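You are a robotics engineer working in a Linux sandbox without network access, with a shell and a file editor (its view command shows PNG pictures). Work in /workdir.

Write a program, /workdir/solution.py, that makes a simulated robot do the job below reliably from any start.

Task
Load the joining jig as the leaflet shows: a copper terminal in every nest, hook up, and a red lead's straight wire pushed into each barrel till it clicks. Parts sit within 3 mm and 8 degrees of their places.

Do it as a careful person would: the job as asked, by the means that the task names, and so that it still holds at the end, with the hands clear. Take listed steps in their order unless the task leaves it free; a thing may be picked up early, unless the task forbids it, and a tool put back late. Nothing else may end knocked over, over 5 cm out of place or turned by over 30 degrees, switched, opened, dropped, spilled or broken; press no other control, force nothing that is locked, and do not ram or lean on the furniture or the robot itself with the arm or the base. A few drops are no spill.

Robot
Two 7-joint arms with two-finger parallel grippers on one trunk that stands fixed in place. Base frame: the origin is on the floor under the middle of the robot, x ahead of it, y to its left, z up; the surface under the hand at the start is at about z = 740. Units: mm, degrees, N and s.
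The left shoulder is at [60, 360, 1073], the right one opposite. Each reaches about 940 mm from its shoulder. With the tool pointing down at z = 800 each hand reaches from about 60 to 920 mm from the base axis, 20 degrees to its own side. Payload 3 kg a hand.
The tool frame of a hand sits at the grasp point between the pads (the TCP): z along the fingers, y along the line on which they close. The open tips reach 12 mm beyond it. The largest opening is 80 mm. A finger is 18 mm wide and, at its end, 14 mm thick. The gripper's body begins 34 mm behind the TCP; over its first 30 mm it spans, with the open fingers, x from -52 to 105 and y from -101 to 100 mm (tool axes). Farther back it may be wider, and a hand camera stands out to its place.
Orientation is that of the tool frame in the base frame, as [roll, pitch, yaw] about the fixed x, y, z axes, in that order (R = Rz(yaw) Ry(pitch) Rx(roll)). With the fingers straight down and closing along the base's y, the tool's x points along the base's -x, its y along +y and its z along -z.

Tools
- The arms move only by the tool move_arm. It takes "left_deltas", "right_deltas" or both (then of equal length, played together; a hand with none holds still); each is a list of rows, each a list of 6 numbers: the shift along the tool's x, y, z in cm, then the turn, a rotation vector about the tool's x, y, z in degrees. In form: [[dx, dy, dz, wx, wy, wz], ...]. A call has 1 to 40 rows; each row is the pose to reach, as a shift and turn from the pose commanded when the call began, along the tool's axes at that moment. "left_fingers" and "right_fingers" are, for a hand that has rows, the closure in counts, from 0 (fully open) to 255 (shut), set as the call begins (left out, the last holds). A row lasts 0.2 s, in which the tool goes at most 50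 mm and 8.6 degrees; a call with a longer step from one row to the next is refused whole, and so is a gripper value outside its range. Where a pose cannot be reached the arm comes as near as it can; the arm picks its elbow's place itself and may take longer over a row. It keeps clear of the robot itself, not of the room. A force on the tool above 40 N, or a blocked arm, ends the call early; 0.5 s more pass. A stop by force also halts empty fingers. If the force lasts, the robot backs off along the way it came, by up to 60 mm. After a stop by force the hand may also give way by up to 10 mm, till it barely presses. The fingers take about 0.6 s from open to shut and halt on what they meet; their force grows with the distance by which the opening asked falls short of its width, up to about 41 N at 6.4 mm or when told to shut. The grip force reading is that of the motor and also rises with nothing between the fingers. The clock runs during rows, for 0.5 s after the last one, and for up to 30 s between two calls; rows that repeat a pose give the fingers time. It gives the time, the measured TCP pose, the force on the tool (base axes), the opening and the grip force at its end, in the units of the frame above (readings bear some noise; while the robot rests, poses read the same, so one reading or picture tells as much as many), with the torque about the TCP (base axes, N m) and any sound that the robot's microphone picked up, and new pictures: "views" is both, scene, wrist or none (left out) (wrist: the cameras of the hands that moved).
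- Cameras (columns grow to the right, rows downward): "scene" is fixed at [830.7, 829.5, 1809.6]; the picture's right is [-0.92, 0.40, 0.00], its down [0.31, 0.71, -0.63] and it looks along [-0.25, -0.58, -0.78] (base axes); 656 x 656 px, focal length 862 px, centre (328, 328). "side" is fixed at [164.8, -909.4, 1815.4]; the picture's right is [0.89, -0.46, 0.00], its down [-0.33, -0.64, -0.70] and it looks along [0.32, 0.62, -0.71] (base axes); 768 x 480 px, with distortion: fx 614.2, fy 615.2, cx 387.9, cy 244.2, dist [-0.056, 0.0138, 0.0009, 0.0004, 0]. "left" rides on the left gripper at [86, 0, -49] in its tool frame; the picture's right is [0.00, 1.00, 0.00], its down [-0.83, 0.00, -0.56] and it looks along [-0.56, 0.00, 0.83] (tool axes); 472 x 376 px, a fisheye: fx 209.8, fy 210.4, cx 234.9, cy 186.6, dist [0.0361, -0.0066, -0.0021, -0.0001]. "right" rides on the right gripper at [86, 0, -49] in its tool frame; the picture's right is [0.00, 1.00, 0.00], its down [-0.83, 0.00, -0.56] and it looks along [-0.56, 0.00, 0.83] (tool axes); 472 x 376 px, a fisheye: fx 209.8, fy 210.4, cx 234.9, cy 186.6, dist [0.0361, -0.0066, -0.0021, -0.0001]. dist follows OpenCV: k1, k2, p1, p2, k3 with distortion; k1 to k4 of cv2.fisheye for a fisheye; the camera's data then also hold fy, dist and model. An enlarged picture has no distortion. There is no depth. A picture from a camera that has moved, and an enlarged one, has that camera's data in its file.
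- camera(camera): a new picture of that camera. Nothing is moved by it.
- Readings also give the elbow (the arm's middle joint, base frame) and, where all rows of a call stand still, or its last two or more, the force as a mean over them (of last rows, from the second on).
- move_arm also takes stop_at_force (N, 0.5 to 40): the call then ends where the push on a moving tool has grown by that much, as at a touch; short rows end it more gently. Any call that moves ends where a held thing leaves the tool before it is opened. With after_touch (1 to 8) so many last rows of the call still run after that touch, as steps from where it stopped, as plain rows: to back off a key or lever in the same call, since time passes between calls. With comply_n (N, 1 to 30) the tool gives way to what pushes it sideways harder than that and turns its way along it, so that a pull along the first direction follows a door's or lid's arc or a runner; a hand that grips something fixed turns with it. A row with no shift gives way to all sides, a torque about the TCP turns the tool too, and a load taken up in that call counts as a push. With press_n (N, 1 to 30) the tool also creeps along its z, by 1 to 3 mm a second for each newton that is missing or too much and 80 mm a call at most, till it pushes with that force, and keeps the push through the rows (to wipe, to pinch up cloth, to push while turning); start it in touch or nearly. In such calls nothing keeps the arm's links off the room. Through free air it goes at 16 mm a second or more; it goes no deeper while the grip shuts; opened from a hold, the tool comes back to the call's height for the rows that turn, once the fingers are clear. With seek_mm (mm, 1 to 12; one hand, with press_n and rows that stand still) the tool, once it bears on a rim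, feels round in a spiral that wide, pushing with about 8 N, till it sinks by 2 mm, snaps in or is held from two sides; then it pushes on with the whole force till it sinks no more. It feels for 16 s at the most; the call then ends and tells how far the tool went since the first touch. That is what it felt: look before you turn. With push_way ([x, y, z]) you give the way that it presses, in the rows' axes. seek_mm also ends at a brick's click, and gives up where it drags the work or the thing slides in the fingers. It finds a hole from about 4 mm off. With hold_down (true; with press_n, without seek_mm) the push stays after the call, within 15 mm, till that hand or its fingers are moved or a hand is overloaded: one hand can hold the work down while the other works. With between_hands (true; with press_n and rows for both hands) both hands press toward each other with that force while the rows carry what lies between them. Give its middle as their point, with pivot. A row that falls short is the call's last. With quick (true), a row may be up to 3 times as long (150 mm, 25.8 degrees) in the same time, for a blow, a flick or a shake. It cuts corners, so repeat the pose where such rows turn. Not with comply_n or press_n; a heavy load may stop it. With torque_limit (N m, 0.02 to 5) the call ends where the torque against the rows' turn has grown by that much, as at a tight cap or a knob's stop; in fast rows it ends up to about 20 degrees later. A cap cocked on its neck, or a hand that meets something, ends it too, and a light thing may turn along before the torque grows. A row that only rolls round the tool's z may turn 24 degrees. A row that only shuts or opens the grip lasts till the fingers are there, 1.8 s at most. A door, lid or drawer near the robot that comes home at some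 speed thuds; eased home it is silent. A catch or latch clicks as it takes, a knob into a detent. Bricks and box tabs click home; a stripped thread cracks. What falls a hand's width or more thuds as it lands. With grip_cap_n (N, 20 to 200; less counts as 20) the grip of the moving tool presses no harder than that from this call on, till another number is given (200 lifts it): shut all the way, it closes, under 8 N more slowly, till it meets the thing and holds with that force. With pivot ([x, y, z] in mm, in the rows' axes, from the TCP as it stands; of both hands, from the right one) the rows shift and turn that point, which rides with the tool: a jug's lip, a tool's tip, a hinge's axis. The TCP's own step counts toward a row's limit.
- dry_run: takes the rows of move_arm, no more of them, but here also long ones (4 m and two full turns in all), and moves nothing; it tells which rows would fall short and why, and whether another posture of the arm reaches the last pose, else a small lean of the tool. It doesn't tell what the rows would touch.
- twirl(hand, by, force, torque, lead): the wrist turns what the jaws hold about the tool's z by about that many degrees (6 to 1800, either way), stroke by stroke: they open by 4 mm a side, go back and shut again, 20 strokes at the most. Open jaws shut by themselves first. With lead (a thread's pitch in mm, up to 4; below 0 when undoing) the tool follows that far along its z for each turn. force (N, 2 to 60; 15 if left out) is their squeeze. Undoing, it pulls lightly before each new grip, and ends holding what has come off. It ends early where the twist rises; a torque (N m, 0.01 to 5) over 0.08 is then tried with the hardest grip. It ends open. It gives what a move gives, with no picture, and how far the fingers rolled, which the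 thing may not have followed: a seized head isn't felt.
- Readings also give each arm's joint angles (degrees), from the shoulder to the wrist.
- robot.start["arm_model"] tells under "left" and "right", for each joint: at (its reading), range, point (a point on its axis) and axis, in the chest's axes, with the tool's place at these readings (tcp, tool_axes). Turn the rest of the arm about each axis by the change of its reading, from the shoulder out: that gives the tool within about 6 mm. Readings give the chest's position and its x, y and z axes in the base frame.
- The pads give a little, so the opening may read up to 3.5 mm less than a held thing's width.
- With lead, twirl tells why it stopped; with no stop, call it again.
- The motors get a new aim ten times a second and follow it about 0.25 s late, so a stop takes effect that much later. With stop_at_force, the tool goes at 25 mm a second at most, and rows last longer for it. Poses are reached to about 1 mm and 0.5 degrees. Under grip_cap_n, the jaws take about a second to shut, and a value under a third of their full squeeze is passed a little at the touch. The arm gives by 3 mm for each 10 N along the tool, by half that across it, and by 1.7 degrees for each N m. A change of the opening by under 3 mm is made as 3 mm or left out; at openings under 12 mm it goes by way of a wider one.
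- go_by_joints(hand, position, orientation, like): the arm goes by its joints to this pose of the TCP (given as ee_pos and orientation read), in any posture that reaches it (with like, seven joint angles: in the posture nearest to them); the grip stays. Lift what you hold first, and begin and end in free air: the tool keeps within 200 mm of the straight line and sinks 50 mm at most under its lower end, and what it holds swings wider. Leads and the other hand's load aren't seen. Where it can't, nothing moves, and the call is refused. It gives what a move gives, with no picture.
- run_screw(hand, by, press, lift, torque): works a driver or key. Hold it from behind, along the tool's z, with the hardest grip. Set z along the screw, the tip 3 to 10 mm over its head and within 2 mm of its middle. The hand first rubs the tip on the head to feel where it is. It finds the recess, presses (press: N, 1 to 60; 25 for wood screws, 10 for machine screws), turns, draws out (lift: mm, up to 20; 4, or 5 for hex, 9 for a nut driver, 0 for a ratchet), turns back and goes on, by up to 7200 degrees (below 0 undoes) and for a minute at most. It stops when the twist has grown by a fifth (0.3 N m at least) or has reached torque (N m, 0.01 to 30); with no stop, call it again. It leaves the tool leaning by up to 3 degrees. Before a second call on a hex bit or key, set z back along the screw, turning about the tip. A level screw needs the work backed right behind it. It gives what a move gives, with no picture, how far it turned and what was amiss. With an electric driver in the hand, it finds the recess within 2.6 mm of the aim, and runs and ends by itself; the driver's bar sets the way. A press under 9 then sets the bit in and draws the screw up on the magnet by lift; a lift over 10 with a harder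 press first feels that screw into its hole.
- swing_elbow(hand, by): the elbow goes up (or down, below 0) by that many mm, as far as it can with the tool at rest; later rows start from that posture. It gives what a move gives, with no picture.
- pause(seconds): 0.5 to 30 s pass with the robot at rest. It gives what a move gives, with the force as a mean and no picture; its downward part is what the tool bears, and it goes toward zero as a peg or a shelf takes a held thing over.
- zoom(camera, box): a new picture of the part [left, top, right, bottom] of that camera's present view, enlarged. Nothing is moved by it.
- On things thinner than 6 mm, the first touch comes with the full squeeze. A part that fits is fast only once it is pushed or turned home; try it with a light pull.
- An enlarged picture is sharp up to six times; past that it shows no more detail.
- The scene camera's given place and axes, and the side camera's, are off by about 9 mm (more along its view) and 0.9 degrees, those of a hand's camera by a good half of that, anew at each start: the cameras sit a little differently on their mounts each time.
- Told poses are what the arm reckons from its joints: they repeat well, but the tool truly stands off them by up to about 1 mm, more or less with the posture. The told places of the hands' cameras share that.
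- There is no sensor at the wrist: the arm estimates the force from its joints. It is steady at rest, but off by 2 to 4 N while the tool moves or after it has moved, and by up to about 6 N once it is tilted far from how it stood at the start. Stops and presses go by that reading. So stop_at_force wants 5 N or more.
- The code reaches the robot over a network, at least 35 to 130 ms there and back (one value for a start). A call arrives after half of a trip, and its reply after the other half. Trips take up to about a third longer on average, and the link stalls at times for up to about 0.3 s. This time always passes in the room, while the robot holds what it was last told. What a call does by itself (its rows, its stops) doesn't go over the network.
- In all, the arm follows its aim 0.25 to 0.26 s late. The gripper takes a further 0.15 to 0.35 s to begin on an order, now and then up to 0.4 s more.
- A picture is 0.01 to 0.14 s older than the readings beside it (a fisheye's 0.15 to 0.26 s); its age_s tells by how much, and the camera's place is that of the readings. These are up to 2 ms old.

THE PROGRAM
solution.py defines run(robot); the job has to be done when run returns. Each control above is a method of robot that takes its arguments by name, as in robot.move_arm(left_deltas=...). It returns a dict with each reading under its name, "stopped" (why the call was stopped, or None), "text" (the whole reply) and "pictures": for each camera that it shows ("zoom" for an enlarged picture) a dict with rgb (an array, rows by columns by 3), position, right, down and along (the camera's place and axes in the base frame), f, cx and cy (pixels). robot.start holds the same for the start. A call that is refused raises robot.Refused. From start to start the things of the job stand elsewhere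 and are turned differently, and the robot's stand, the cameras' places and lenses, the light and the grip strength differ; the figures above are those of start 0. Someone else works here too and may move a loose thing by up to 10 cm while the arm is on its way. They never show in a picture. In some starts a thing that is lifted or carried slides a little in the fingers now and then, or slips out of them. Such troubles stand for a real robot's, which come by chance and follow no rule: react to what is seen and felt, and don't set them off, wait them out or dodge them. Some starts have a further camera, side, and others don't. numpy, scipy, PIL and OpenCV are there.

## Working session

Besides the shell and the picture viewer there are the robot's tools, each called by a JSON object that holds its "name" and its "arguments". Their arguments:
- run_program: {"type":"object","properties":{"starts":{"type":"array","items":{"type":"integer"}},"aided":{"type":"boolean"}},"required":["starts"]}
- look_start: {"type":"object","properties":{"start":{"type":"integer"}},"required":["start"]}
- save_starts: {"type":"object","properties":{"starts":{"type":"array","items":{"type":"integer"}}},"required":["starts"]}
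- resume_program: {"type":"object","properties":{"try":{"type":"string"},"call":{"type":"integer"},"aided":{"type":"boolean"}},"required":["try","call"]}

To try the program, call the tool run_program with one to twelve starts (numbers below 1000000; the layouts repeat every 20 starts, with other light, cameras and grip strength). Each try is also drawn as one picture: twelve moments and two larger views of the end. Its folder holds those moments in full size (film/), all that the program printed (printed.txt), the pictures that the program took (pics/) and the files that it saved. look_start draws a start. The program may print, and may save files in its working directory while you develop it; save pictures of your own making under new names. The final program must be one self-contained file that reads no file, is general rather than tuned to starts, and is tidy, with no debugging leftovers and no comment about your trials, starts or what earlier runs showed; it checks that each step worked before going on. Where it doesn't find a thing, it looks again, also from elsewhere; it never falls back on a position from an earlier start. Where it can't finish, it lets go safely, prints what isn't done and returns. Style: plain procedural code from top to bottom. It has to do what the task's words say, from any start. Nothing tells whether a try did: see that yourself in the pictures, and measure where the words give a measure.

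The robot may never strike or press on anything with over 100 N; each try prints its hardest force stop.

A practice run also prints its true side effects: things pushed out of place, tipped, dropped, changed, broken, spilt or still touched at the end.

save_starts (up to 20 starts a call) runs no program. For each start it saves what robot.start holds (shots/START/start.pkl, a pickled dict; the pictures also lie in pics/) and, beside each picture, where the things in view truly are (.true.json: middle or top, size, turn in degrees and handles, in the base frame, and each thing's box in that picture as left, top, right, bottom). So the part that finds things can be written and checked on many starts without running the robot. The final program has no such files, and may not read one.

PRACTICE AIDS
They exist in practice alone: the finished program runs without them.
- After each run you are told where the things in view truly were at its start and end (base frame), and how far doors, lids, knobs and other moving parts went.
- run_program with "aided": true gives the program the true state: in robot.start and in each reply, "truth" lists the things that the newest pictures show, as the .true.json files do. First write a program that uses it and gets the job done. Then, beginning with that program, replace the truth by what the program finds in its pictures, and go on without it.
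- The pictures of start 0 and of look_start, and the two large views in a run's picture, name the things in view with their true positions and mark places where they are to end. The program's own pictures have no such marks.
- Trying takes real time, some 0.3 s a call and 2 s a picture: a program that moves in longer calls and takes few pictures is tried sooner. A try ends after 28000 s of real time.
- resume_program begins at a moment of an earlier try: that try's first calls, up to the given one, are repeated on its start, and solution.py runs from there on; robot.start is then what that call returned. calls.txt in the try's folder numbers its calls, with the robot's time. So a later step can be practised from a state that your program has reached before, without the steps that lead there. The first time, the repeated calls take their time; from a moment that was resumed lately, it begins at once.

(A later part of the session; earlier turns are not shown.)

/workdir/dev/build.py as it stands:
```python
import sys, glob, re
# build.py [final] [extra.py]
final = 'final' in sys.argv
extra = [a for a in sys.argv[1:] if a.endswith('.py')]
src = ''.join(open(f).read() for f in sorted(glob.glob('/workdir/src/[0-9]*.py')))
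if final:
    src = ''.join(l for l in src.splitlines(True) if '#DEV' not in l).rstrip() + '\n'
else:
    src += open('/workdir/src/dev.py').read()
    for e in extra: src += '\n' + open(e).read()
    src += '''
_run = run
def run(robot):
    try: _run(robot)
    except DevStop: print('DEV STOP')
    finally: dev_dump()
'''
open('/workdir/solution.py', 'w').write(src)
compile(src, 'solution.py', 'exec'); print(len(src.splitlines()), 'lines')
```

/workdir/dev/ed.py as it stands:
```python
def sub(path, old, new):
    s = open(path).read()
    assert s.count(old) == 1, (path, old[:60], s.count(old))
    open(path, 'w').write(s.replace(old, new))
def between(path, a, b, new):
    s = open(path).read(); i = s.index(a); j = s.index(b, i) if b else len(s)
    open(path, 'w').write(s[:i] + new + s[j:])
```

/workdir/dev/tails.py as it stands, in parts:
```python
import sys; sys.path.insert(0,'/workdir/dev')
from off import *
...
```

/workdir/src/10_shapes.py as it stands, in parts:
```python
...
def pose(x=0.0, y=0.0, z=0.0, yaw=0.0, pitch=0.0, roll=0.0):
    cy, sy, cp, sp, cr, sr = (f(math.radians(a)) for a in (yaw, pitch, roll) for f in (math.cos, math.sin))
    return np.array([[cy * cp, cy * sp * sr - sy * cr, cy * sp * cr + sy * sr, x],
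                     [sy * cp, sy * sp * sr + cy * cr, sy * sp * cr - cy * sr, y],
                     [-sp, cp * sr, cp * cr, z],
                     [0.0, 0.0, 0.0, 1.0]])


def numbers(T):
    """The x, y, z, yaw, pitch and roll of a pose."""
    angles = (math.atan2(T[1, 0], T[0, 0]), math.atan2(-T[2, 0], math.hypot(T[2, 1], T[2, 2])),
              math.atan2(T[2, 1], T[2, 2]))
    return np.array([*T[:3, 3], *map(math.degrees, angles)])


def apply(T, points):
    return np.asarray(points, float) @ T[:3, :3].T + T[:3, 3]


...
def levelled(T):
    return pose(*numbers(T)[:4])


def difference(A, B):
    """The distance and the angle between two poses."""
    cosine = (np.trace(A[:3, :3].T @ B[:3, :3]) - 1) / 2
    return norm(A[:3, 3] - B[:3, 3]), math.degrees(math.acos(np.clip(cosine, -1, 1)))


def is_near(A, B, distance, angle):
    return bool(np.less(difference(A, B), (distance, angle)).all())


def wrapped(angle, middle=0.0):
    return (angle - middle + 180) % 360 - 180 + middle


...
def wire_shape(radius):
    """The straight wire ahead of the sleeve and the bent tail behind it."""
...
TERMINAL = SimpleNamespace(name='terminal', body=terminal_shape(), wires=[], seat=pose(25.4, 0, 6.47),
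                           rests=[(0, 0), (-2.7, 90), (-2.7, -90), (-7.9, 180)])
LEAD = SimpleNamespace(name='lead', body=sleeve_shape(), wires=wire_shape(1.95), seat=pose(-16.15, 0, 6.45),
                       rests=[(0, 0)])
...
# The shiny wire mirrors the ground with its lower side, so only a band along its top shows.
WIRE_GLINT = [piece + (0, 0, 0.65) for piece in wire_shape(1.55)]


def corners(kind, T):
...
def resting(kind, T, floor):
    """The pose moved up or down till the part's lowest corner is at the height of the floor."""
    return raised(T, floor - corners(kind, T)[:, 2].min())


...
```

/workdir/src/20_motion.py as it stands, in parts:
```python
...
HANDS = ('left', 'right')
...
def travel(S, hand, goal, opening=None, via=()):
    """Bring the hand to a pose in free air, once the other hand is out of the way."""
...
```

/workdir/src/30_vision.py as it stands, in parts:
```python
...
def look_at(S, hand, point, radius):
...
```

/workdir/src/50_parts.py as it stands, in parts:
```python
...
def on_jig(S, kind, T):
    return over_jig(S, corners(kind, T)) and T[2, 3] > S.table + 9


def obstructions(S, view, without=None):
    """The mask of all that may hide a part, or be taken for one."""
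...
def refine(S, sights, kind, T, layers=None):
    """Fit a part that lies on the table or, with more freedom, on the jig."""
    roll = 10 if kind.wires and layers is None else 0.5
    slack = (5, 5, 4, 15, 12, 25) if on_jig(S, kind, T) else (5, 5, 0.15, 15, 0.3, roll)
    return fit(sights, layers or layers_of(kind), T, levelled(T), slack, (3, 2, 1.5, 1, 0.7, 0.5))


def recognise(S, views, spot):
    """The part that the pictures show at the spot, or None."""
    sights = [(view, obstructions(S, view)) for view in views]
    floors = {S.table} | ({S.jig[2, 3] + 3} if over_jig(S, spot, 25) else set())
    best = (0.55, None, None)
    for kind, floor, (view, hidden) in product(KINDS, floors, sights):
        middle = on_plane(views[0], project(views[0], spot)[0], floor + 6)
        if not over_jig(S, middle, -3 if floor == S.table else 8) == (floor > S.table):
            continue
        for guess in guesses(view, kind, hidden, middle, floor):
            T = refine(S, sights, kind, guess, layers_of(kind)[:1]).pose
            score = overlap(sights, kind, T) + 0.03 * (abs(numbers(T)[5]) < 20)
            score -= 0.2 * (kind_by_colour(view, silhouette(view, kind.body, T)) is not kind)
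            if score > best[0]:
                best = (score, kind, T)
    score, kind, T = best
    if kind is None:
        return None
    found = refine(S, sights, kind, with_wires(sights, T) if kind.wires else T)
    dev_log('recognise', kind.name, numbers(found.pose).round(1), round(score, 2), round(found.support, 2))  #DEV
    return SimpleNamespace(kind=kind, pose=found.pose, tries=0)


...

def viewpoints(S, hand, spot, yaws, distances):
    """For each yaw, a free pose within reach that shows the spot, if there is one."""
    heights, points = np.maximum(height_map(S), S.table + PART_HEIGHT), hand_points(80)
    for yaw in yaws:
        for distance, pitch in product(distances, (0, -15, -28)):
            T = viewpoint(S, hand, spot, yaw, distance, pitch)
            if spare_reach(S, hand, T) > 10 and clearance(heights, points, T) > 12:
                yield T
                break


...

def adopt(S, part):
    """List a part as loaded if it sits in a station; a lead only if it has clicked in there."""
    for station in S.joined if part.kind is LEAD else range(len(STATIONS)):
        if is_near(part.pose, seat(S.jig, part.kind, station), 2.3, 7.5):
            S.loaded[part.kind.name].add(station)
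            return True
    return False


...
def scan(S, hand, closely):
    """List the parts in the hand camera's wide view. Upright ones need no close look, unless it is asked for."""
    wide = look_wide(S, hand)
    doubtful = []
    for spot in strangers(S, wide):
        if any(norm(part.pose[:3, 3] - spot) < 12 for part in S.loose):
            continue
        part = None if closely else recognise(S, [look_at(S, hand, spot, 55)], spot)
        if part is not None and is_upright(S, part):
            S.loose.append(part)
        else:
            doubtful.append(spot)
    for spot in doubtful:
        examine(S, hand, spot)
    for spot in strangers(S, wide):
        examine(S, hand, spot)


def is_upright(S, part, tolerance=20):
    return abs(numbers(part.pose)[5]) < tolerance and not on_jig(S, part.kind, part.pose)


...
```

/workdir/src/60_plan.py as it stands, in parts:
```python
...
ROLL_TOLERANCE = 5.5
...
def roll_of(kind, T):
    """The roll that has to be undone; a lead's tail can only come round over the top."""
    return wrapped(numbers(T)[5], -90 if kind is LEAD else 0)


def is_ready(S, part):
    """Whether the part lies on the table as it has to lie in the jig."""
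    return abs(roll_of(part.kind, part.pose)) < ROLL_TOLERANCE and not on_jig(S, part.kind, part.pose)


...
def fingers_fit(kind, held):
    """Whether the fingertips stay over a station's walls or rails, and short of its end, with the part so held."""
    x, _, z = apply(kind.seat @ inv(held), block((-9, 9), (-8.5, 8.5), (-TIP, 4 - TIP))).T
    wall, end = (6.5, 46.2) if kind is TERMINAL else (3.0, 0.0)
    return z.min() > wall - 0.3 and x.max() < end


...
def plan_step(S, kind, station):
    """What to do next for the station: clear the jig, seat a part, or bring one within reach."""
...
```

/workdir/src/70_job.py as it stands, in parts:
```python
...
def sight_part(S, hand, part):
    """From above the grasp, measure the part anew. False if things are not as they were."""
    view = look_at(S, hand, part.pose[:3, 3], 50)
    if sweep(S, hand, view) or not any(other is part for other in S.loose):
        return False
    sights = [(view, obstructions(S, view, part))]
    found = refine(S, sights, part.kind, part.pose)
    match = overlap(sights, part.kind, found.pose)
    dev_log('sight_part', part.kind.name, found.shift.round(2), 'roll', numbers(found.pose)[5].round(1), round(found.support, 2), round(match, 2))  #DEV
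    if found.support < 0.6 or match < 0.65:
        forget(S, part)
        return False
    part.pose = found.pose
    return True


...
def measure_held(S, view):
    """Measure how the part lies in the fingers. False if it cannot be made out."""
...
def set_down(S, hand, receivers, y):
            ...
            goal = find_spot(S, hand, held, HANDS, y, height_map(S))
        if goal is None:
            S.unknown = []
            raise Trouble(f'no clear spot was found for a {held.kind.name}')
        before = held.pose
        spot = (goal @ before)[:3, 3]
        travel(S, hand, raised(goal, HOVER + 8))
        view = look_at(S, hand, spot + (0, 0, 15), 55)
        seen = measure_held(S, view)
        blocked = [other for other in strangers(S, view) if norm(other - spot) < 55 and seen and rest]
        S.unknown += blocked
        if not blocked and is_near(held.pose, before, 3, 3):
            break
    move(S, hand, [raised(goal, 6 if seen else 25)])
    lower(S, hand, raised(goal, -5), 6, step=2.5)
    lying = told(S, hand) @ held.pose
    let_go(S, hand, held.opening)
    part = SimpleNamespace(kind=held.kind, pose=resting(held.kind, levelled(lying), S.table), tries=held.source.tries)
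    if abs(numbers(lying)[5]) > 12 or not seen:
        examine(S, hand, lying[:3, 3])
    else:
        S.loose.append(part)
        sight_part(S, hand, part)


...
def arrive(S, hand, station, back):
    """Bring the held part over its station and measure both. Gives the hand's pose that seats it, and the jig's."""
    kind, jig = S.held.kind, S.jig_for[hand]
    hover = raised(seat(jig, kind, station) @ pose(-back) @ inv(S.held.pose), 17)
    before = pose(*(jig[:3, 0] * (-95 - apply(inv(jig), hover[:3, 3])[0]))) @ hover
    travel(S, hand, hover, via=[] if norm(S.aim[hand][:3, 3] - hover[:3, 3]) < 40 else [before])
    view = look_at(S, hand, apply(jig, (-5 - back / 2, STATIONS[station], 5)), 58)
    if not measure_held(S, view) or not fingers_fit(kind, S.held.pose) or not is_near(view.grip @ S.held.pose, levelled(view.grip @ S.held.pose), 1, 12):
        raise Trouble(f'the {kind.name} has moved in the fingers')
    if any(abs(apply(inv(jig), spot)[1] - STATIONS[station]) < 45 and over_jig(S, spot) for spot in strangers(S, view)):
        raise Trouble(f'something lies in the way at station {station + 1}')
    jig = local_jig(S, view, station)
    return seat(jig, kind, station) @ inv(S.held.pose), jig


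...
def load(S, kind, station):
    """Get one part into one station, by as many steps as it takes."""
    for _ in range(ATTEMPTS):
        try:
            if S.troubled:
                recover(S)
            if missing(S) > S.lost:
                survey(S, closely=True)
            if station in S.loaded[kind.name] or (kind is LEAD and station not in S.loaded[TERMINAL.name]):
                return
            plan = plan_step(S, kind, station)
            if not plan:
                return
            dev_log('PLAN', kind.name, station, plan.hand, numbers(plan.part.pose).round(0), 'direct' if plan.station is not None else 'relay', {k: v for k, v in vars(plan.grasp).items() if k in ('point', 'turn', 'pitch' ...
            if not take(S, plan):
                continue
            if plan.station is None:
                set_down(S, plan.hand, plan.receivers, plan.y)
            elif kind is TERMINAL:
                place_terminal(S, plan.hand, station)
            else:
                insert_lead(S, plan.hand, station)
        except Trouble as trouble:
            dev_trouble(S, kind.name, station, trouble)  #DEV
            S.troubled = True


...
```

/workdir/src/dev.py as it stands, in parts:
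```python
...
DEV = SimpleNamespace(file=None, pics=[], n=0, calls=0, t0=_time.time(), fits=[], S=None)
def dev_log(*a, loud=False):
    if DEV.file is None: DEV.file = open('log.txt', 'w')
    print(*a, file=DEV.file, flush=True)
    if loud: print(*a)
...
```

```bash
cd /workdir && cat > /tmp/e1.py <<'EOF'
import sys; sys.path.insert(0, '/workdir/dev')
from ed import *
P='src/50_parts.py'; L='src/60_plan.py'; J='src/70_job.py'
sub(P, "    return SimpleNamespace(kind=kind, pose=found.pose, tries=0)\n",
       "    return SimpleNamespace(kind=kind, pose=found.pose, tries=0, gauged=kind is TERMINAL)\n")
sub(P, '''def viewpoints(S, hand, spot, yaws, distances):''', '''def viewpoints(S, hand, spot, yaws, distances, pitches=(0, -15, -28)):''')
sub(P, "product(distances, (0, -15, -28)):", "product(distances, pitches):")
sub(P, '''        if part is not None and is_upright(S, part):
            S.loose.append(part)
''', '''        if part is not None and is_upright(S, part):
            part.pose, part.gauged = with_roll(part.pose, 0), True
            S.loose.append(part)
''')
sub(P, '''def adopt(S, part):''', '''def gauge(S, part):
    """Measure a lead's roll from low behind its tail; from above, the glint on the wire misleads."""
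    for hand in sorted(HANDS, key=lambda hand: hand != S.working):
        T = next(viewpoints(S, hand, part.pose[:3, 3], [numbers(part.pose)[3]], [150], (-30, -24)), None)
        if T is not None:
            travel(S, hand, T, opening=60)
            view = look_at(S, hand, apply(part.pose, (-10, 0, 0)), 40)
            found = refine(S, [(view, obstructions(S, view, part))], LEAD, part.pose)
            dev_log('gauge', numbers(found.pose).round(1), round(found.support, 2))  #DEV
            if found.support > 0.6:
                part.pose, part.gauged = found.pose @ pose(roll=-GLINT_ROLL), True
            return


def adopt(S, part):''')
sub('src/10_shapes.py', '''def difference(A, B):''', '''def with_roll(T, roll):
    return pose(*numbers(T)[:5], roll)


def difference(A, B):''')
sub('src/10_shapes.py', '''WIRE_GLINT = [piece + (0, 0, 0.65) for piece in wire_shape(1.55)]
''', '''WIRE_GLINT = [piece + (0, 0, 0.65) for piece in wire_shape(1.55)]
GLINT_ROLL = 2.0
''')
sub(L, '''    return abs(roll_of(part.kind, part.pose)) < ROLL_TOLERANCE and not on_jig(S, part.kind, part.pose)''',
       '''    return (part.gauged or part.tries > 3) and is_upright(S, part, ROLL_TOLERANCE)''')
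sub(J, '''    part.pose = found.pose
    return True
''', '''    roll = numbers(part.pose)[5]
    if part.kind is LEAD and abs(wrapped(numbers(found.pose)[5] - roll)) < 14:
        part.pose = with_roll(found.pose, roll)
    else:
        part.pose, part.gauged = found.pose, part.kind is TERMINAL
    return True
''')
sub(J, '''    part = SimpleNamespace(kind=held.kind, pose=resting(held.kind, levelled(lying), S.table), tries=held.source.tries)
''', '''    part = SimpleNamespace(kind=held.kind, pose=resting(held.kind, levelled(lying), S.table), tries=held.source.tries,
                           gauged=held.kind is TERMINAL or is_ready(S, held.source))
''')
sub(J, '''            plan = plan_step(S, kind, station)
''', '''            for part in S.loose:
                if part.kind is kind and not part.gauged and is_upright(S, part, 50):
                    gauge(S, part)
            plan = plan_step(S, kind, station)
''')
sub(J, '''    if not measure_held(S, view) or not fingers_fit(kind, S.held.pose) or not is_near(view.grip @ S.held.pose, levelled(view.grip @ S.held.pose), 1, 12):
''', '''    seen = measure_held(S, view)
    if not seen or not fingers_fit(kind, S.held.pose) or abs(numbers(view.grip @ S.held.pose)[4]) > 12:
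''')
EOF
python3 /tmp/e1.py && python3 dev/build.py && sed -n 1,5p runs/012_start0/printed.txt
```

```text
1582 lines
REAR 0 fresh pic 34 [ 499.  -409.1  746.4    2.    -0.3    3.1] 0.9 
  hover roll [ 453.1 -220.4  746.4   -0.6   -0.1   -2.4]
REAR 0 relayed pic 38 [ 453.4 -220.3  746.5    0.1   -0.3    1.9] 0.93 
  hover roll [ 452.5 -219.1  746.4   -0.8   -0.2   -3.4]
REAR 0 relayed pic 42 [ 453.7 -218.6  746.5    0.4   -0.4    2.6] 0.91 
```

{"name": "run_program", "arguments": {"starts": [20,21,37,38]}}

```text
start 20: the program ran to its end; ended at 450 s after 363 calls; force stops 0; side effects: none; picture: runs/013_start20/film.png
truly, at the start (base frame, mm): large copper terminal middle [430.0, 199.0, 747.0], turned -109.0 degrees; large copper terminal middle [498.0, 250.0, 747.0], turned -108.0 degrees; large copper terminal middle [534.0, 368.0, 747.0], turned -46.0 degrees; large copper terminal middle [572.0, 225.0, 747.0], turned -101.0 degrees; large copper terminal middle [539.0, 304.0, 747.0], turned -111.0 degrees; large copper terminal middle [649.0, 262.0, 747.0], turned -61.0 degrees; large copper terminal middle [787.0, 226.0, 747.0], turned -117.0 degrees; large copper terminal middle [780.0, 310.0, 747.0], turned -59.0 degrees; large copper terminal middle [686.0, 324.0, 747.0], turned -113.0 degrees; thick red lead middle [520.0, -284.0, 746.0], turned -94.0 degrees; thick red lead middle [517.0, -334.0, 746.0], turned -107.0 degrees; thick red lead middle [499.0, -412.0, 746.0], turned -88.0 degrees; thick red lead middle [693.0, -213.0, 746.0], turned -96.0 degrees; thick red lead middle [597.0, -277.0, 746.0], turned -137.0 degrees; thick red lead middle [599.0, -420.0, 746.0], turned -127.0 degrees; thick red lead middle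 [672.0, -276.0, 746.0], turned -70.0 degrees
truly, at the end (base frame, mm): large copper terminal middle [604.0, -180.0, 759.0], turned -90.0 degrees; large copper terminal middle [604.0, -140.0, 759.0], turned -90.0 degrees; large copper terminal middle [604.0, 20.0, 759.0], turned -90.0 degrees; large copper terminal middle [604.0, -100.0, 759.0], turned -90.0 degrees; large copper terminal middle [604.0, -60.0, 759.0], turned -90.0 degrees; large copper terminal middle [604.0, -20.0, 759.0], turned -90.0 degrees; large copper terminal middle [604.0, 100.0, 759.0], turned -90.0 degrees; large copper terminal middle [604.0, 141.0, 759.0], turned -90.0 degrees; large copper terminal middle [604.0, 60.0, 759.0], turned -90.0 degrees; thick red lead middle [565.0, -182.0, 756.0], turned -90.0 degrees; thick red lead middle [565.0, -142.0, 757.0], turned -90.0 degrees; thick red lead middle [565.0, 18.0, 757.0], turned -90.0 degrees; thick red lead middle [565.0, -62.0, 757.0], turned -90.0 degrees; thick red lead middle [565.0, -102.0, 757.0], turned -90.0 degrees; thick red lead middle [565.0, 98.0, 757.0], turned -90.0 degrees; thick red lead middle [565.0, -22.0, 757.0], turned -90.0 degrees
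TROUBLE terminal 1 the terminal does not sit right in station 2 (call 115)
TROUBLE terminal 5 the terminal does not sit right in station 6 (call 169)
Every terminal is seated.
Every lead is seated.
real time 360 cpu 25 calls 363 pictures 104 clock 449.8

start 21: the program ran to its end; ended at 1374 s after 847 calls; force stops 0; side effects: none; picture: runs/013_start21/film.png
truly, at the start (base frame, mm): large copper terminal middle [553.0, 181.0, 747.0], turned -116.0 degrees; large copper terminal middle [642.0, 236.0, 747.0], turned -112.0 degrees; large copper terminal middle [651.0, 337.0, 747.0], turned -105.0 degrees; large copper terminal middle [742.0, 233.0, 747.0], turned -76.0 degrees; large copper terminal middle [742.0, 300.0, 747.0], turned -79.0 degrees; large copper terminal middle [626.0, 281.0, 747.0], turned -59.0 degrees; large copper terminal middle [831.0, 207.0, 747.0], turned -95.0 degrees; large copper terminal middle [902.0, 169.0, 747.0], turned -38.0 degrees; large copper terminal middle [788.0, 380.0, 747.0], turned -104.0 degrees; thick red lead middle [507.0, -144.0, 746.0], turned -58.0 degrees; thick red lead middle [637.0, -268.0, 746.0], turned -102.0 degrees; thick red lead middle [518.0, -298.0, 746.0], turned -59.0 degrees; thick red lead middle [841.0, -180.0, 746.0], turned -100.0 degrees; thick red lead middle [610.0, -370.0, 746.0], turned -63.0 degrees; thick red lead middle [691.0, -398.0, 746.0], turned -83.0 degrees; thick red lead middle [721.0, -277.0, 746.0], turned -51.0 degrees
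truly, at the end (base frame, mm): large copper terminal middle [704.0, -100.0, 759.0], turned -90.0 degrees; large copper terminal middle [704.0, -20.0, 759.0], turned -90.0 degrees; large copper terminal middle [704.0, 60.0, 759.0], turned -90.0 degrees; large copper terminal middle [566.0, -22.0, 746.0], turned 157.0 degrees; large copper terminal middle [704.0, 100.0, 759.0], turned -90.0 degrees; large copper terminal middle [704.0, 20.0, 759.0], turned -90.0 degrees; large copper terminal middle [704.0, -60.0, 759.0], turned -90.0 degrees; large copper terminal middle [704.0, -180.0, 759.0], turned -90.0 degrees; large copper terminal middle [704.0, 140.0, 759.0], turned -90.0 degrees; thick red lead middle [665.0, -182.0, 757.0], turned -90.0 degrees; thick red lead middle [665.0, -22.0, 757.0], turned -90.0 degrees; thick red lead middle [665.0, -62.0, 757.0], turned -90.0 degrees; thick red lead middle [665.0, -102.0, 757.0], turned -90.0 degrees; thick red lead middle [561.0, 59.0, 746.0], turned -90.0 degrees; thick red lead middle [665.0, 98.0, 757.0], turned -90.0 degrees; thick red lead middle [665.0, 18.0, 757.0], turned -90.0 degrees
RETRY terminal 1
RETRY terminal 3
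RETRY terminal 3
RETRY terminal 3
TROUBLE terminal 3 the terminal did not go down into nest 4 (call 141)
RETRY terminal 5
TROUBLE terminal 7 the part slipped out of the fingers (call 212)
RETRY lead 4
RETRY lead 4
RETRY lead 4
TROUBLE lead 4 the lead did not click into barrel 5 (call 642)
Not done: no terminal seated in stations [8].
Not done: no lead seated in stations [8].
real time 821 cpu 61 calls 847 pictures 256 clock 1374.3

start 37: the program ran to its end; ended at 552 s after 455 calls; force stops 0; side effects: none; picture: runs/013_start37/film.png
truly, at the start (base frame, mm): large copper terminal middle [449.0, 192.0, 747.0], turned -61.0 degrees; large copper terminal middle [547.0, 296.0, 747.0], turned -132.0 degrees; large copper terminal middle [501.0, 349.0, 747.0], turned -49.0 degrees; large copper terminal middle [688.0, 171.0, 747.0], turned -105.0 degrees; large copper terminal middle [577.0, 228.0, 747.0], turned -77.0 degrees; large copper terminal middle [589.0, 342.0, 747.0], turned -87.0 degrees; large copper terminal middle [658.0, 228.0, 747.0], turned -120.0 degrees; large copper terminal middle [778.0, 167.0, 747.0], turned -71.0 degrees; large copper terminal middle [780.0, 228.0, 747.0], turned -87.0 degrees; thick red lead middle [476.0, -229.0, 746.0], turned -89.0 degrees; thick red lead middle [478.0, -289.0, 746.0], turned -75.0 degrees; thick red lead middle [506.0, -376.0, 746.0], turned -67.0 degrees; thick red lead middle [611.0, -277.0, 746.0], turned -93.0 degrees; thick red lead middle [588.0, -328.0, 746.0], turned -108.0 degrees; thick red lead middle [589.0, -434.0, 746.0], turned -69.0 degrees; thick red lead middle [811.0, -177.0, 746.0], turned -107.0 degrees
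truly, at the end (base frame, mm): large copper terminal middle [462.0, -128.0, 746.0], turned 151.0 degrees; large copper terminal middle [604.0, -59.0, 759.0], turned -90.0 degrees; large copper terminal middle [604.0, 21.0, 759.0], turned -90.0 degrees; large copper terminal middle [604.0, -20.0, 759.0], turned -90.0 degrees; large copper terminal middle [604.0, -100.0, 759.0], turned -90.0 degrees; large copper terminal middle [604.0, 100.0, 759.0], turned -90.0 degrees; large copper terminal middle [604.0, 61.0, 759.0], turned -90.0 degrees; large copper terminal middle [604.0, -139.0, 759.0], turned -90.0 degrees; large copper terminal middle [604.0, 140.0, 759.0], turned -90.0 degrees; thick red lead middle [565.0, -142.0, 757.0], turned -90.0 degrees; thick red lead middle [565.0, -61.0, 757.0], turned -90.0 degrees; thick red lead middle [565.0, 19.0, 757.0], turned -90.0 degrees; thick red lead middle [565.0, -22.0, 757.0], turned -90.0 degrees; thick red lead middle [565.0, 59.0, 757.0], turned -90.0 degrees; thick red lead middle [565.0, 98.0, 757.0], turned -90.0 degrees; thick red lead middle [811.0, -177.0, 746.0], turned -107.0 degrees
RETRY terminal 7
TROUBLE terminal 7 the terminal has moved in the fingers (call 180)
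TROUBLE terminal 8 the part slipped out of the fingers (call 208)
Not done: no terminal seated in stations [9].
Not done: no lead seated in stations [9].
real time 426 cpu 30 calls 455 pictures 146 clock 551.5

start 38: the program ran to its end; ended at 561 s after 421 calls; force stops 0; side effects: none; picture: runs/013_start38/film.png
truly, at the start (base frame, mm): large copper terminal middle [555.0, 135.0, 747.0], turned -93.0 degrees; large copper terminal middle [593.0, 201.0, 747.0], turned -108.0 degrees; large copper terminal middle [498.0, 216.0, 747.0], turned -72.0 degrees; large copper terminal middle [657.0, 127.0, 747.0], turned -103.0 degrees; large copper terminal middle [663.0, 179.0, 747.0], turned -135.0 degrees; large copper terminal middle [664.0, 274.0, 747.0], turned -90.0 degrees; large copper terminal middle [797.0, 92.0, 747.0], turned -82.0 degrees; large copper terminal middle [857.0, 195.0, 747.0], turned -74.0 degrees; large copper terminal middle [876.0, 117.0, 747.0], turned -80.0 degrees; thick red lead middle [493.0, -246.0, 746.0], turned -88.0 degrees; thick red lead middle [585.0, -439.0, 746.0], turned -88.0 degrees; thick red lead middle [483.0, -413.0, 746.0], turned -106.0 degrees; thick red lead middle [595.0, -386.0, 746.0], turned -76.0 degrees; thick red lead middle [758.0, -309.0, 746.0], turned -129.0 degrees; thick red lead middle [618.0, -503.0, 746.0], turned -94.0 degrees; thick red lead middle [720.0, -373.0, 746.0], turned -66.0 degrees
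truly, at the end (base frame, mm): large copper terminal middle [654.0, -120.0, 759.0], turned -90.0 degrees; large copper terminal middle [654.0, -40.0, 759.0], turned -90.0 degrees; large copper terminal middle [654.0, -80.0, 759.0], turned -90.0 degrees; large copper terminal middle [654.0, 1.0, 759.0], turned -90.0 degrees; large copper terminal middle [654.0, -200.0, 759.0], turned -90.0 degrees; large copper terminal middle [654.0, 41.0, 759.0], turned -90.0 degrees; large copper terminal middle [654.0, -160.0, 759.0], turned -90.0 degrees; large copper terminal middle [654.0, -280.0, 759.0], turned -90.0 degrees; large copper terminal middle [654.0, -240.0, 759.0], turned -90.0 degrees; thick red lead middle [615.0, -282.0, 757.0], turned -90.0 degrees; thick red lead middle [615.0, -162.0, 757.0], turned -90.0 degrees; thick red lead middle [615.0, -242.0, 756.0], turned -90.0 degrees; thick red lead middle [615.0, -202.0, 757.0], turned -90.0 degrees; thick red lead middle [615.0, -122.0, 757.0], turned -90.0 degrees; thick red lead middle [615.0, -42.0, 757.0], turned -90.0 degrees; thick red lead middle [615.0, -81.0, 757.0], turned -90.0 degrees
RETRY terminal 2
RETRY terminal 2
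RETRY terminal 2
TROUBLE terminal 2 the terminal did not go down into nest 3 (call 126)
RETRY terminal 5
RETRY terminal 5
Every terminal is seated.
Every lead is seated.
real time 430 cpu 26 calls 421 pictures 113 clock 560.9
```

```bash
cd /workdir && grep -v '^  #' runs/013_start37/log.txt | sed -n '1,400p' | cut -c1-200 | awk '/PLAN terminal 7/{f=1} f' | head -120
```

```text
PLAN terminal 7 left [449. 192. 745.  29.   0.   0.] direct {'point': (9.6, 0, 4.5), 'turn': 0, 'pitch': 0, 'roll': 0, 'opening': 24.5}
sight_part terminal [ 0.11 -0.08  0.05  0.39 -0.14  0.05] roll 0.0 0.99 0.89
held terminal [-1.69  0.65 -0.91 -0.14  5.04  1.2 ] 0.76
local_jig 7 [ 0.01  0.55 -0.49  0.    0.01  0.01] 0.94
RETRY terminal 7
held terminal [ 0.01 -0.18 -0.7   0.03 -1.57 -0.13] 0.93
held tight terminal [-0.92 -0.11  0.    0.   -0.01 -0.  ] 0.88
TROUBLE terminal 7 the terminal has moved in the fingers (call 180)
held terminal [ 1.81 -0.22 -1.36 -0.07 -1.62 -0.36] 0.97
sight_part terminal [ 0.47  0.24  0.03  0.1  -0.13  0.05] roll 0.1 0.98 0.89
local_jig 6 [ 0.38  0.77 -0.19  0.16 -0.05  0.08] 0.93
sits terminal 6 [-0.03 -0.14 -0.04 -0.34 -0.35  1.79] 0.84 0.91
PLAN terminal 7 left [778. 168. 745.  20.  -0.   0.] direct {'point': (9.6, 0, 4.5), 'turn': 0, 'pitch': -10, 'roll': 0, 'opening': 24.5}
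sight_part terminal [ 0.99 -0.58  0.07  0.04 -0.18  0.01] roll 0.1 0.98 0.91
held terminal [-0.62 -0.25 -0.1   0.03  0.18 -0.16] 0.81
held tight terminal [-0.79 -0.27 -0.    0.01  0.02 -0.02] 0.84
local_jig 7 [ 0.39  0.68 -0.47 -0.    0.02 -0.07] 0.91
local_jig 7 [-0.15 -0.1  -0.2  -0.02  0.12 -0.05] 0.9
sits terminal 7 [ 0.17  0.46 -0.13  0.56 -0.62 -0.66] 0.72 0.9
PLAN terminal 8 left [ 455. -140.  745.   -0.   -0.    0.] direct {'point': (9.6, 0, 4.5), 'turn': 0, 'pitch': 0, 'roll': 0, 'opening': 24.5}
sight_part terminal [-1.25  0.53  0.01  0.08 -0.06  0.07] roll 0.1 1.0 0.89
TROUBLE terminal 8 the part slipped out of the fingers (call 208)
local_jig 7 [ 0.19  0.23 -0.22  0.13 -0.03  0.03] 0.94
sits terminal 7 [ 0.14  0.12 -0.05 -0.22 -0.46  0.83] 0.82 0.92
unknown [ 458.3 -128.3  745.7]
unknown [256.9 370.8 745.7]
unknown [531.7 636.2 745.7]
surveyed 8 loose, lost 1
PLAN lead 1 right [ 586. -432.  746.   21.   -0.    0.] direct {'point': (0, 0, 0), 'turn': 0, 'pitch': 0, 'roll': 0, 'opening': 24.5}
sight_part lead [-1.83  0.38  0.1   0.18 -0.19 -2.18] roll -2.2 0.95 0.95
held lead [-0.83  0.23  0.63  0.02  0.47 -0.09] 0.84
held tight lead [ 0.14  0.21  0.    0.    0.01 -0.02] 0.84
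local_jig 1 [ 0.53  0.26  0.56 -0.1  -0.02  0.08] 0.91
push 1.5 -2.03 7.4 False
push 3.0 -1.83 11.2 False
push 4.5 -1.03 11.4 True
local_jig 1 [ 0.34  0.31  0.46  0.03 -0.07  0.01] 0.97
sits lead 1 [-1.12 -0.12  0.26 -0.03  0.51 -3.77] 0.91 0.9
PLAN lead 2 right [ 585. -324.  746.  -19.   -0.    0.] direct {'point': (0, 0, 0), 'turn': 0, 'pitch': 0, 'roll': 0, 'opening': 24.5}
sight_part lead [-0.21  0.11  0.05 -0.3  -0.08 -3.15] roll -3.1 0.84 0.93
held lead [-0.75  0.46  0.08 -0.01  1.78 -0.07] 0.85
held tight lead [ 0.15  0.48  0.   -0.    0.02 -0.03] 0.86
local_jig 2 [ 0.26  0.25  0.33 -0.13  0.    0.07] 0.91
push 1.5 -1.16 5.6 False
push 3.0 -1.16 8.1 False
push 4.5 -1.06 11.4 False
push 6.0 0.04 14.9 True
local_jig 2 [ 0.42  0.08  0.34 -0.01 -0.06 -0.02] 0.95
sits lead 2 [-0.95  0.27  0.26  0.29  0.44 -4.14] 0.92 0.9
PLAN lead 3 right [ 503. -375.  746.   22.   -0.    0.] direct {'point': (0, 0, 0), 'turn': 0, 'pitch': 0, 'roll': 0, 'opening': 24.5}
sight_part lead [-0.13  0.99  0.07  0.24 -0.13 -1.47] roll -1.5 0.9 0.94
held lead [-1.24  0.27  0.61  0.04  0.31 -0.2 ] 0.84
held tight lead [-0.37  0.24  0.    0.    0.01 -0.03] 0.84
local_jig 3 [ 0.24  0.06  0.49 -0.09 -0.03  0.08] 0.9
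push 1.5 -1.0 5.3 False
push 3.0 -0.3 7.2 True
local_jig 3 [ 0.13  0.58  0.23  0.   -0.01  0.03] 0.96
sits lead 3 [-0.84  0.4   0.31  0.15  0.15 -4.28] 0.93 0.9
PLAN lead 4 right [ 608. -274.  746.   -3.   -0.    0.] direct {'point': (0, 0, 0), 'turn': 0, 'pitch': 0, 'roll': 0, 'opening': 24.5}
sight_part lead [ 0.14 -0.08  0.06 -0.22 -0.08 -3.56] roll -3.6 0.9 0.93
held lead [-0.91  0.25  0.08  0.02  1.03  0.1 ] 0.86
held tight lead [-0.35  0.25  0.   -0.    0.01 -0.01] 0.84
local_jig 4 [ 0.09  0.05 -0.09 -0.09 -0.03  0.08] 0.91
push 1.5 -1.3 6.6 False
push 3.0 -1.1 13.1 False
push 4.5 -0.1 12.6 True
local_jig 4 [ 0.23  0.7   0.25 -0.    0.03  0.05] 0.95
sits lead 4 [-1.14  0.2   0.32  0.38  0.08 -4.38] 0.94 0.9
PLAN lead 5 right [ 475. -287.  746.   15.   -0.    0.] direct {'point': (0, 0, 0), 'turn': 0, 'pitch': 0, 'roll': 0, 'opening': 24.5}
sight_part lead [-0.41  0.51  0.08 -0.17 -0.16 -2.49] roll -2.5 0.95 0.94
held lead [-1.16  0.12  0.75  0.04  0.06 -0.08] 0.86
held tight lead [-0.21  0.07  0.    0.    0.02 -0.02] 0.86
local_jig 5 [-0.37  0.53  0.32 -0.09 -0.06  0.07] 0.89
push 1.5 -0.72 6.4 False
push 3.0 -0.52 10.3 False
push 4.5 0.38 11.0 True
local_jig 5 [-0.    0.4   0.32  0.01 -0.04  0.05] 0.95
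sits lead 5 [-1.01  0.42  0.31  0.16  0.5  -4.26] 0.93 0.91
PLAN lead 6 right [ 851. -250.  746.  -12.   -0.    0.] direct {'point': (0, 0, 0), 'turn': 0, 'pitch': -10, 'roll': 0, 'opening': 24.5}
sight_part lead [-2.99 -1.48  0.09  1.38 -0.13 -2.1 ] roll -2.1 0.94 0.95
held lead [ 2.61  0.24 -0.03 -0.    0.51  0.03] 0.84
held tight lead [ 2.82  0.24  0.    0.    0.01 -0.01] 0.84
local_jig 6 [-0.58  0.15  0.02  0.01 -0.09 -0.01] 0.76
push 1.5 -0.42 6.4 False
push 3.0 0.48 7.7 True
local_jig 6 [-0.31  1.14 -0.14  0.03 -0.03  0.01] 0.91
sits lead 6 [-0.59 -0.14  0.15  0.17  0.4  -3.  ] 0.9 0.87
PLAN lead 7 right [ 472. -226.  746.    0.   -0.    0.] direct {'point': (0, 0, 0), 'turn': 0, 'pitch': 0, 'roll': 0, 'opening': 24.5}
sight_part lead [ 0.25  0.54  0.05  0.05 -0.07 -3.07] roll -3.1 0.85 0.91
held lead [-1.15  0.2   0.47  0.02  0.89 -0.08] 0.86
held tight lead [-0.21  0.2   0.    0.    0.02 -0.03] 0.88
local_jig 7 [-0.63  0.5   0.29  0.01 -0.05  0.07] 0.91
push 1.5 -0.57 5.8 False
push 3.0 -0.47 8.1 False
push 4.5 -0.37 11.5 False
push 6.0 0.63 14.1 True
local_jig 7 [-0.08  0.44 -0.12  0.02 -0.06  0.02] 0.95
sits lead 7 [-1.07  0.08  0.29  0.52  0.6  -3.37] 0.96 0.9
local_jig 7 [-0.31  0.75  0.19  0.18 -0.03 -0.02] 0.95
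sits terminal 7 [ 0.52  0.35 -0.09 -1.01 -1.66 -1.37] 0.84 0.89
sits lead 7 [-0.54  0.05  0.3  -0.37 -1.56  2.36] 0.94 0.92
local_jig 6 [-0.2   0.23  0.1   0.05 -0.06  0.03] 0.97
sits terminal 6 [ 0.58  0.01 -0.09 -0.68 -1.85 -0.86] 0.84 0.89
sits lead 6 [-0.44 -0.21  0.37 -0.87 -2.03 -1.41] 0.95 0.91
local_jig 5 [-0.24  0.94  0.54  0.09 -0.05  0.06] 0.98
sits terminal 5 [ 0.64  0.47 -0.08 -1.11 -1.24 -1.07] 0.86 0.88
sits lead 5 [-0.32  0.59  0.14 -0.78 -2.1   2.07] 0.96 0.91
local_jig 4 [ 0.07  1.11  0.39  0.07 -0.03  0.08] 0.98
sits terminal 4 [ 0.6   0.33 -0.08 -1.15 -1.41 -1.08] 0.85 0.89
sits lead 4 [-0.41  0.28  0.17 -0.51 -1.97  2.  ] 0.97 0.92
local_jig 3 [ 0.62  0.1   0.44  0.01 -0.01  0.02] 0.97
sits terminal 3 [ 0.61  0.35 -0.08 -1.19 -1.53 -1.18] 0.84 0.88
sits lead 3 [-0.31  0.53  0.12 -1.06 -2.5   1.83] 0.96 0.9
local_jig 2 [-0.27  1.23  0.58  0.06 -0.03  0.07] 0.98
sits terminal 2 [ 0.65  0.38 -0.09 -0.9  -1.43 -1.03] 0.86 0.89
sits lead 2 [-0.31  0.42  0.11 -0.95 -2.61  2.15] 0.96 0.9
local_jig 1 [ 0.87  0.15  0.47  0.04 -0.02 -0.  ] 0.98
sits terminal 1 [ 0.36 -0.05 -0.1  -0.68 -1.57 -0.76] 0.85 0.9
sits lead 1 [-0.67 -0.16  0.3  -1.01 -2.19  2.8 ] 0.95 0.91
local_jig 0 [ 0.9  -0.21  0.66  0.02  0.03  0.07] 0.98
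```

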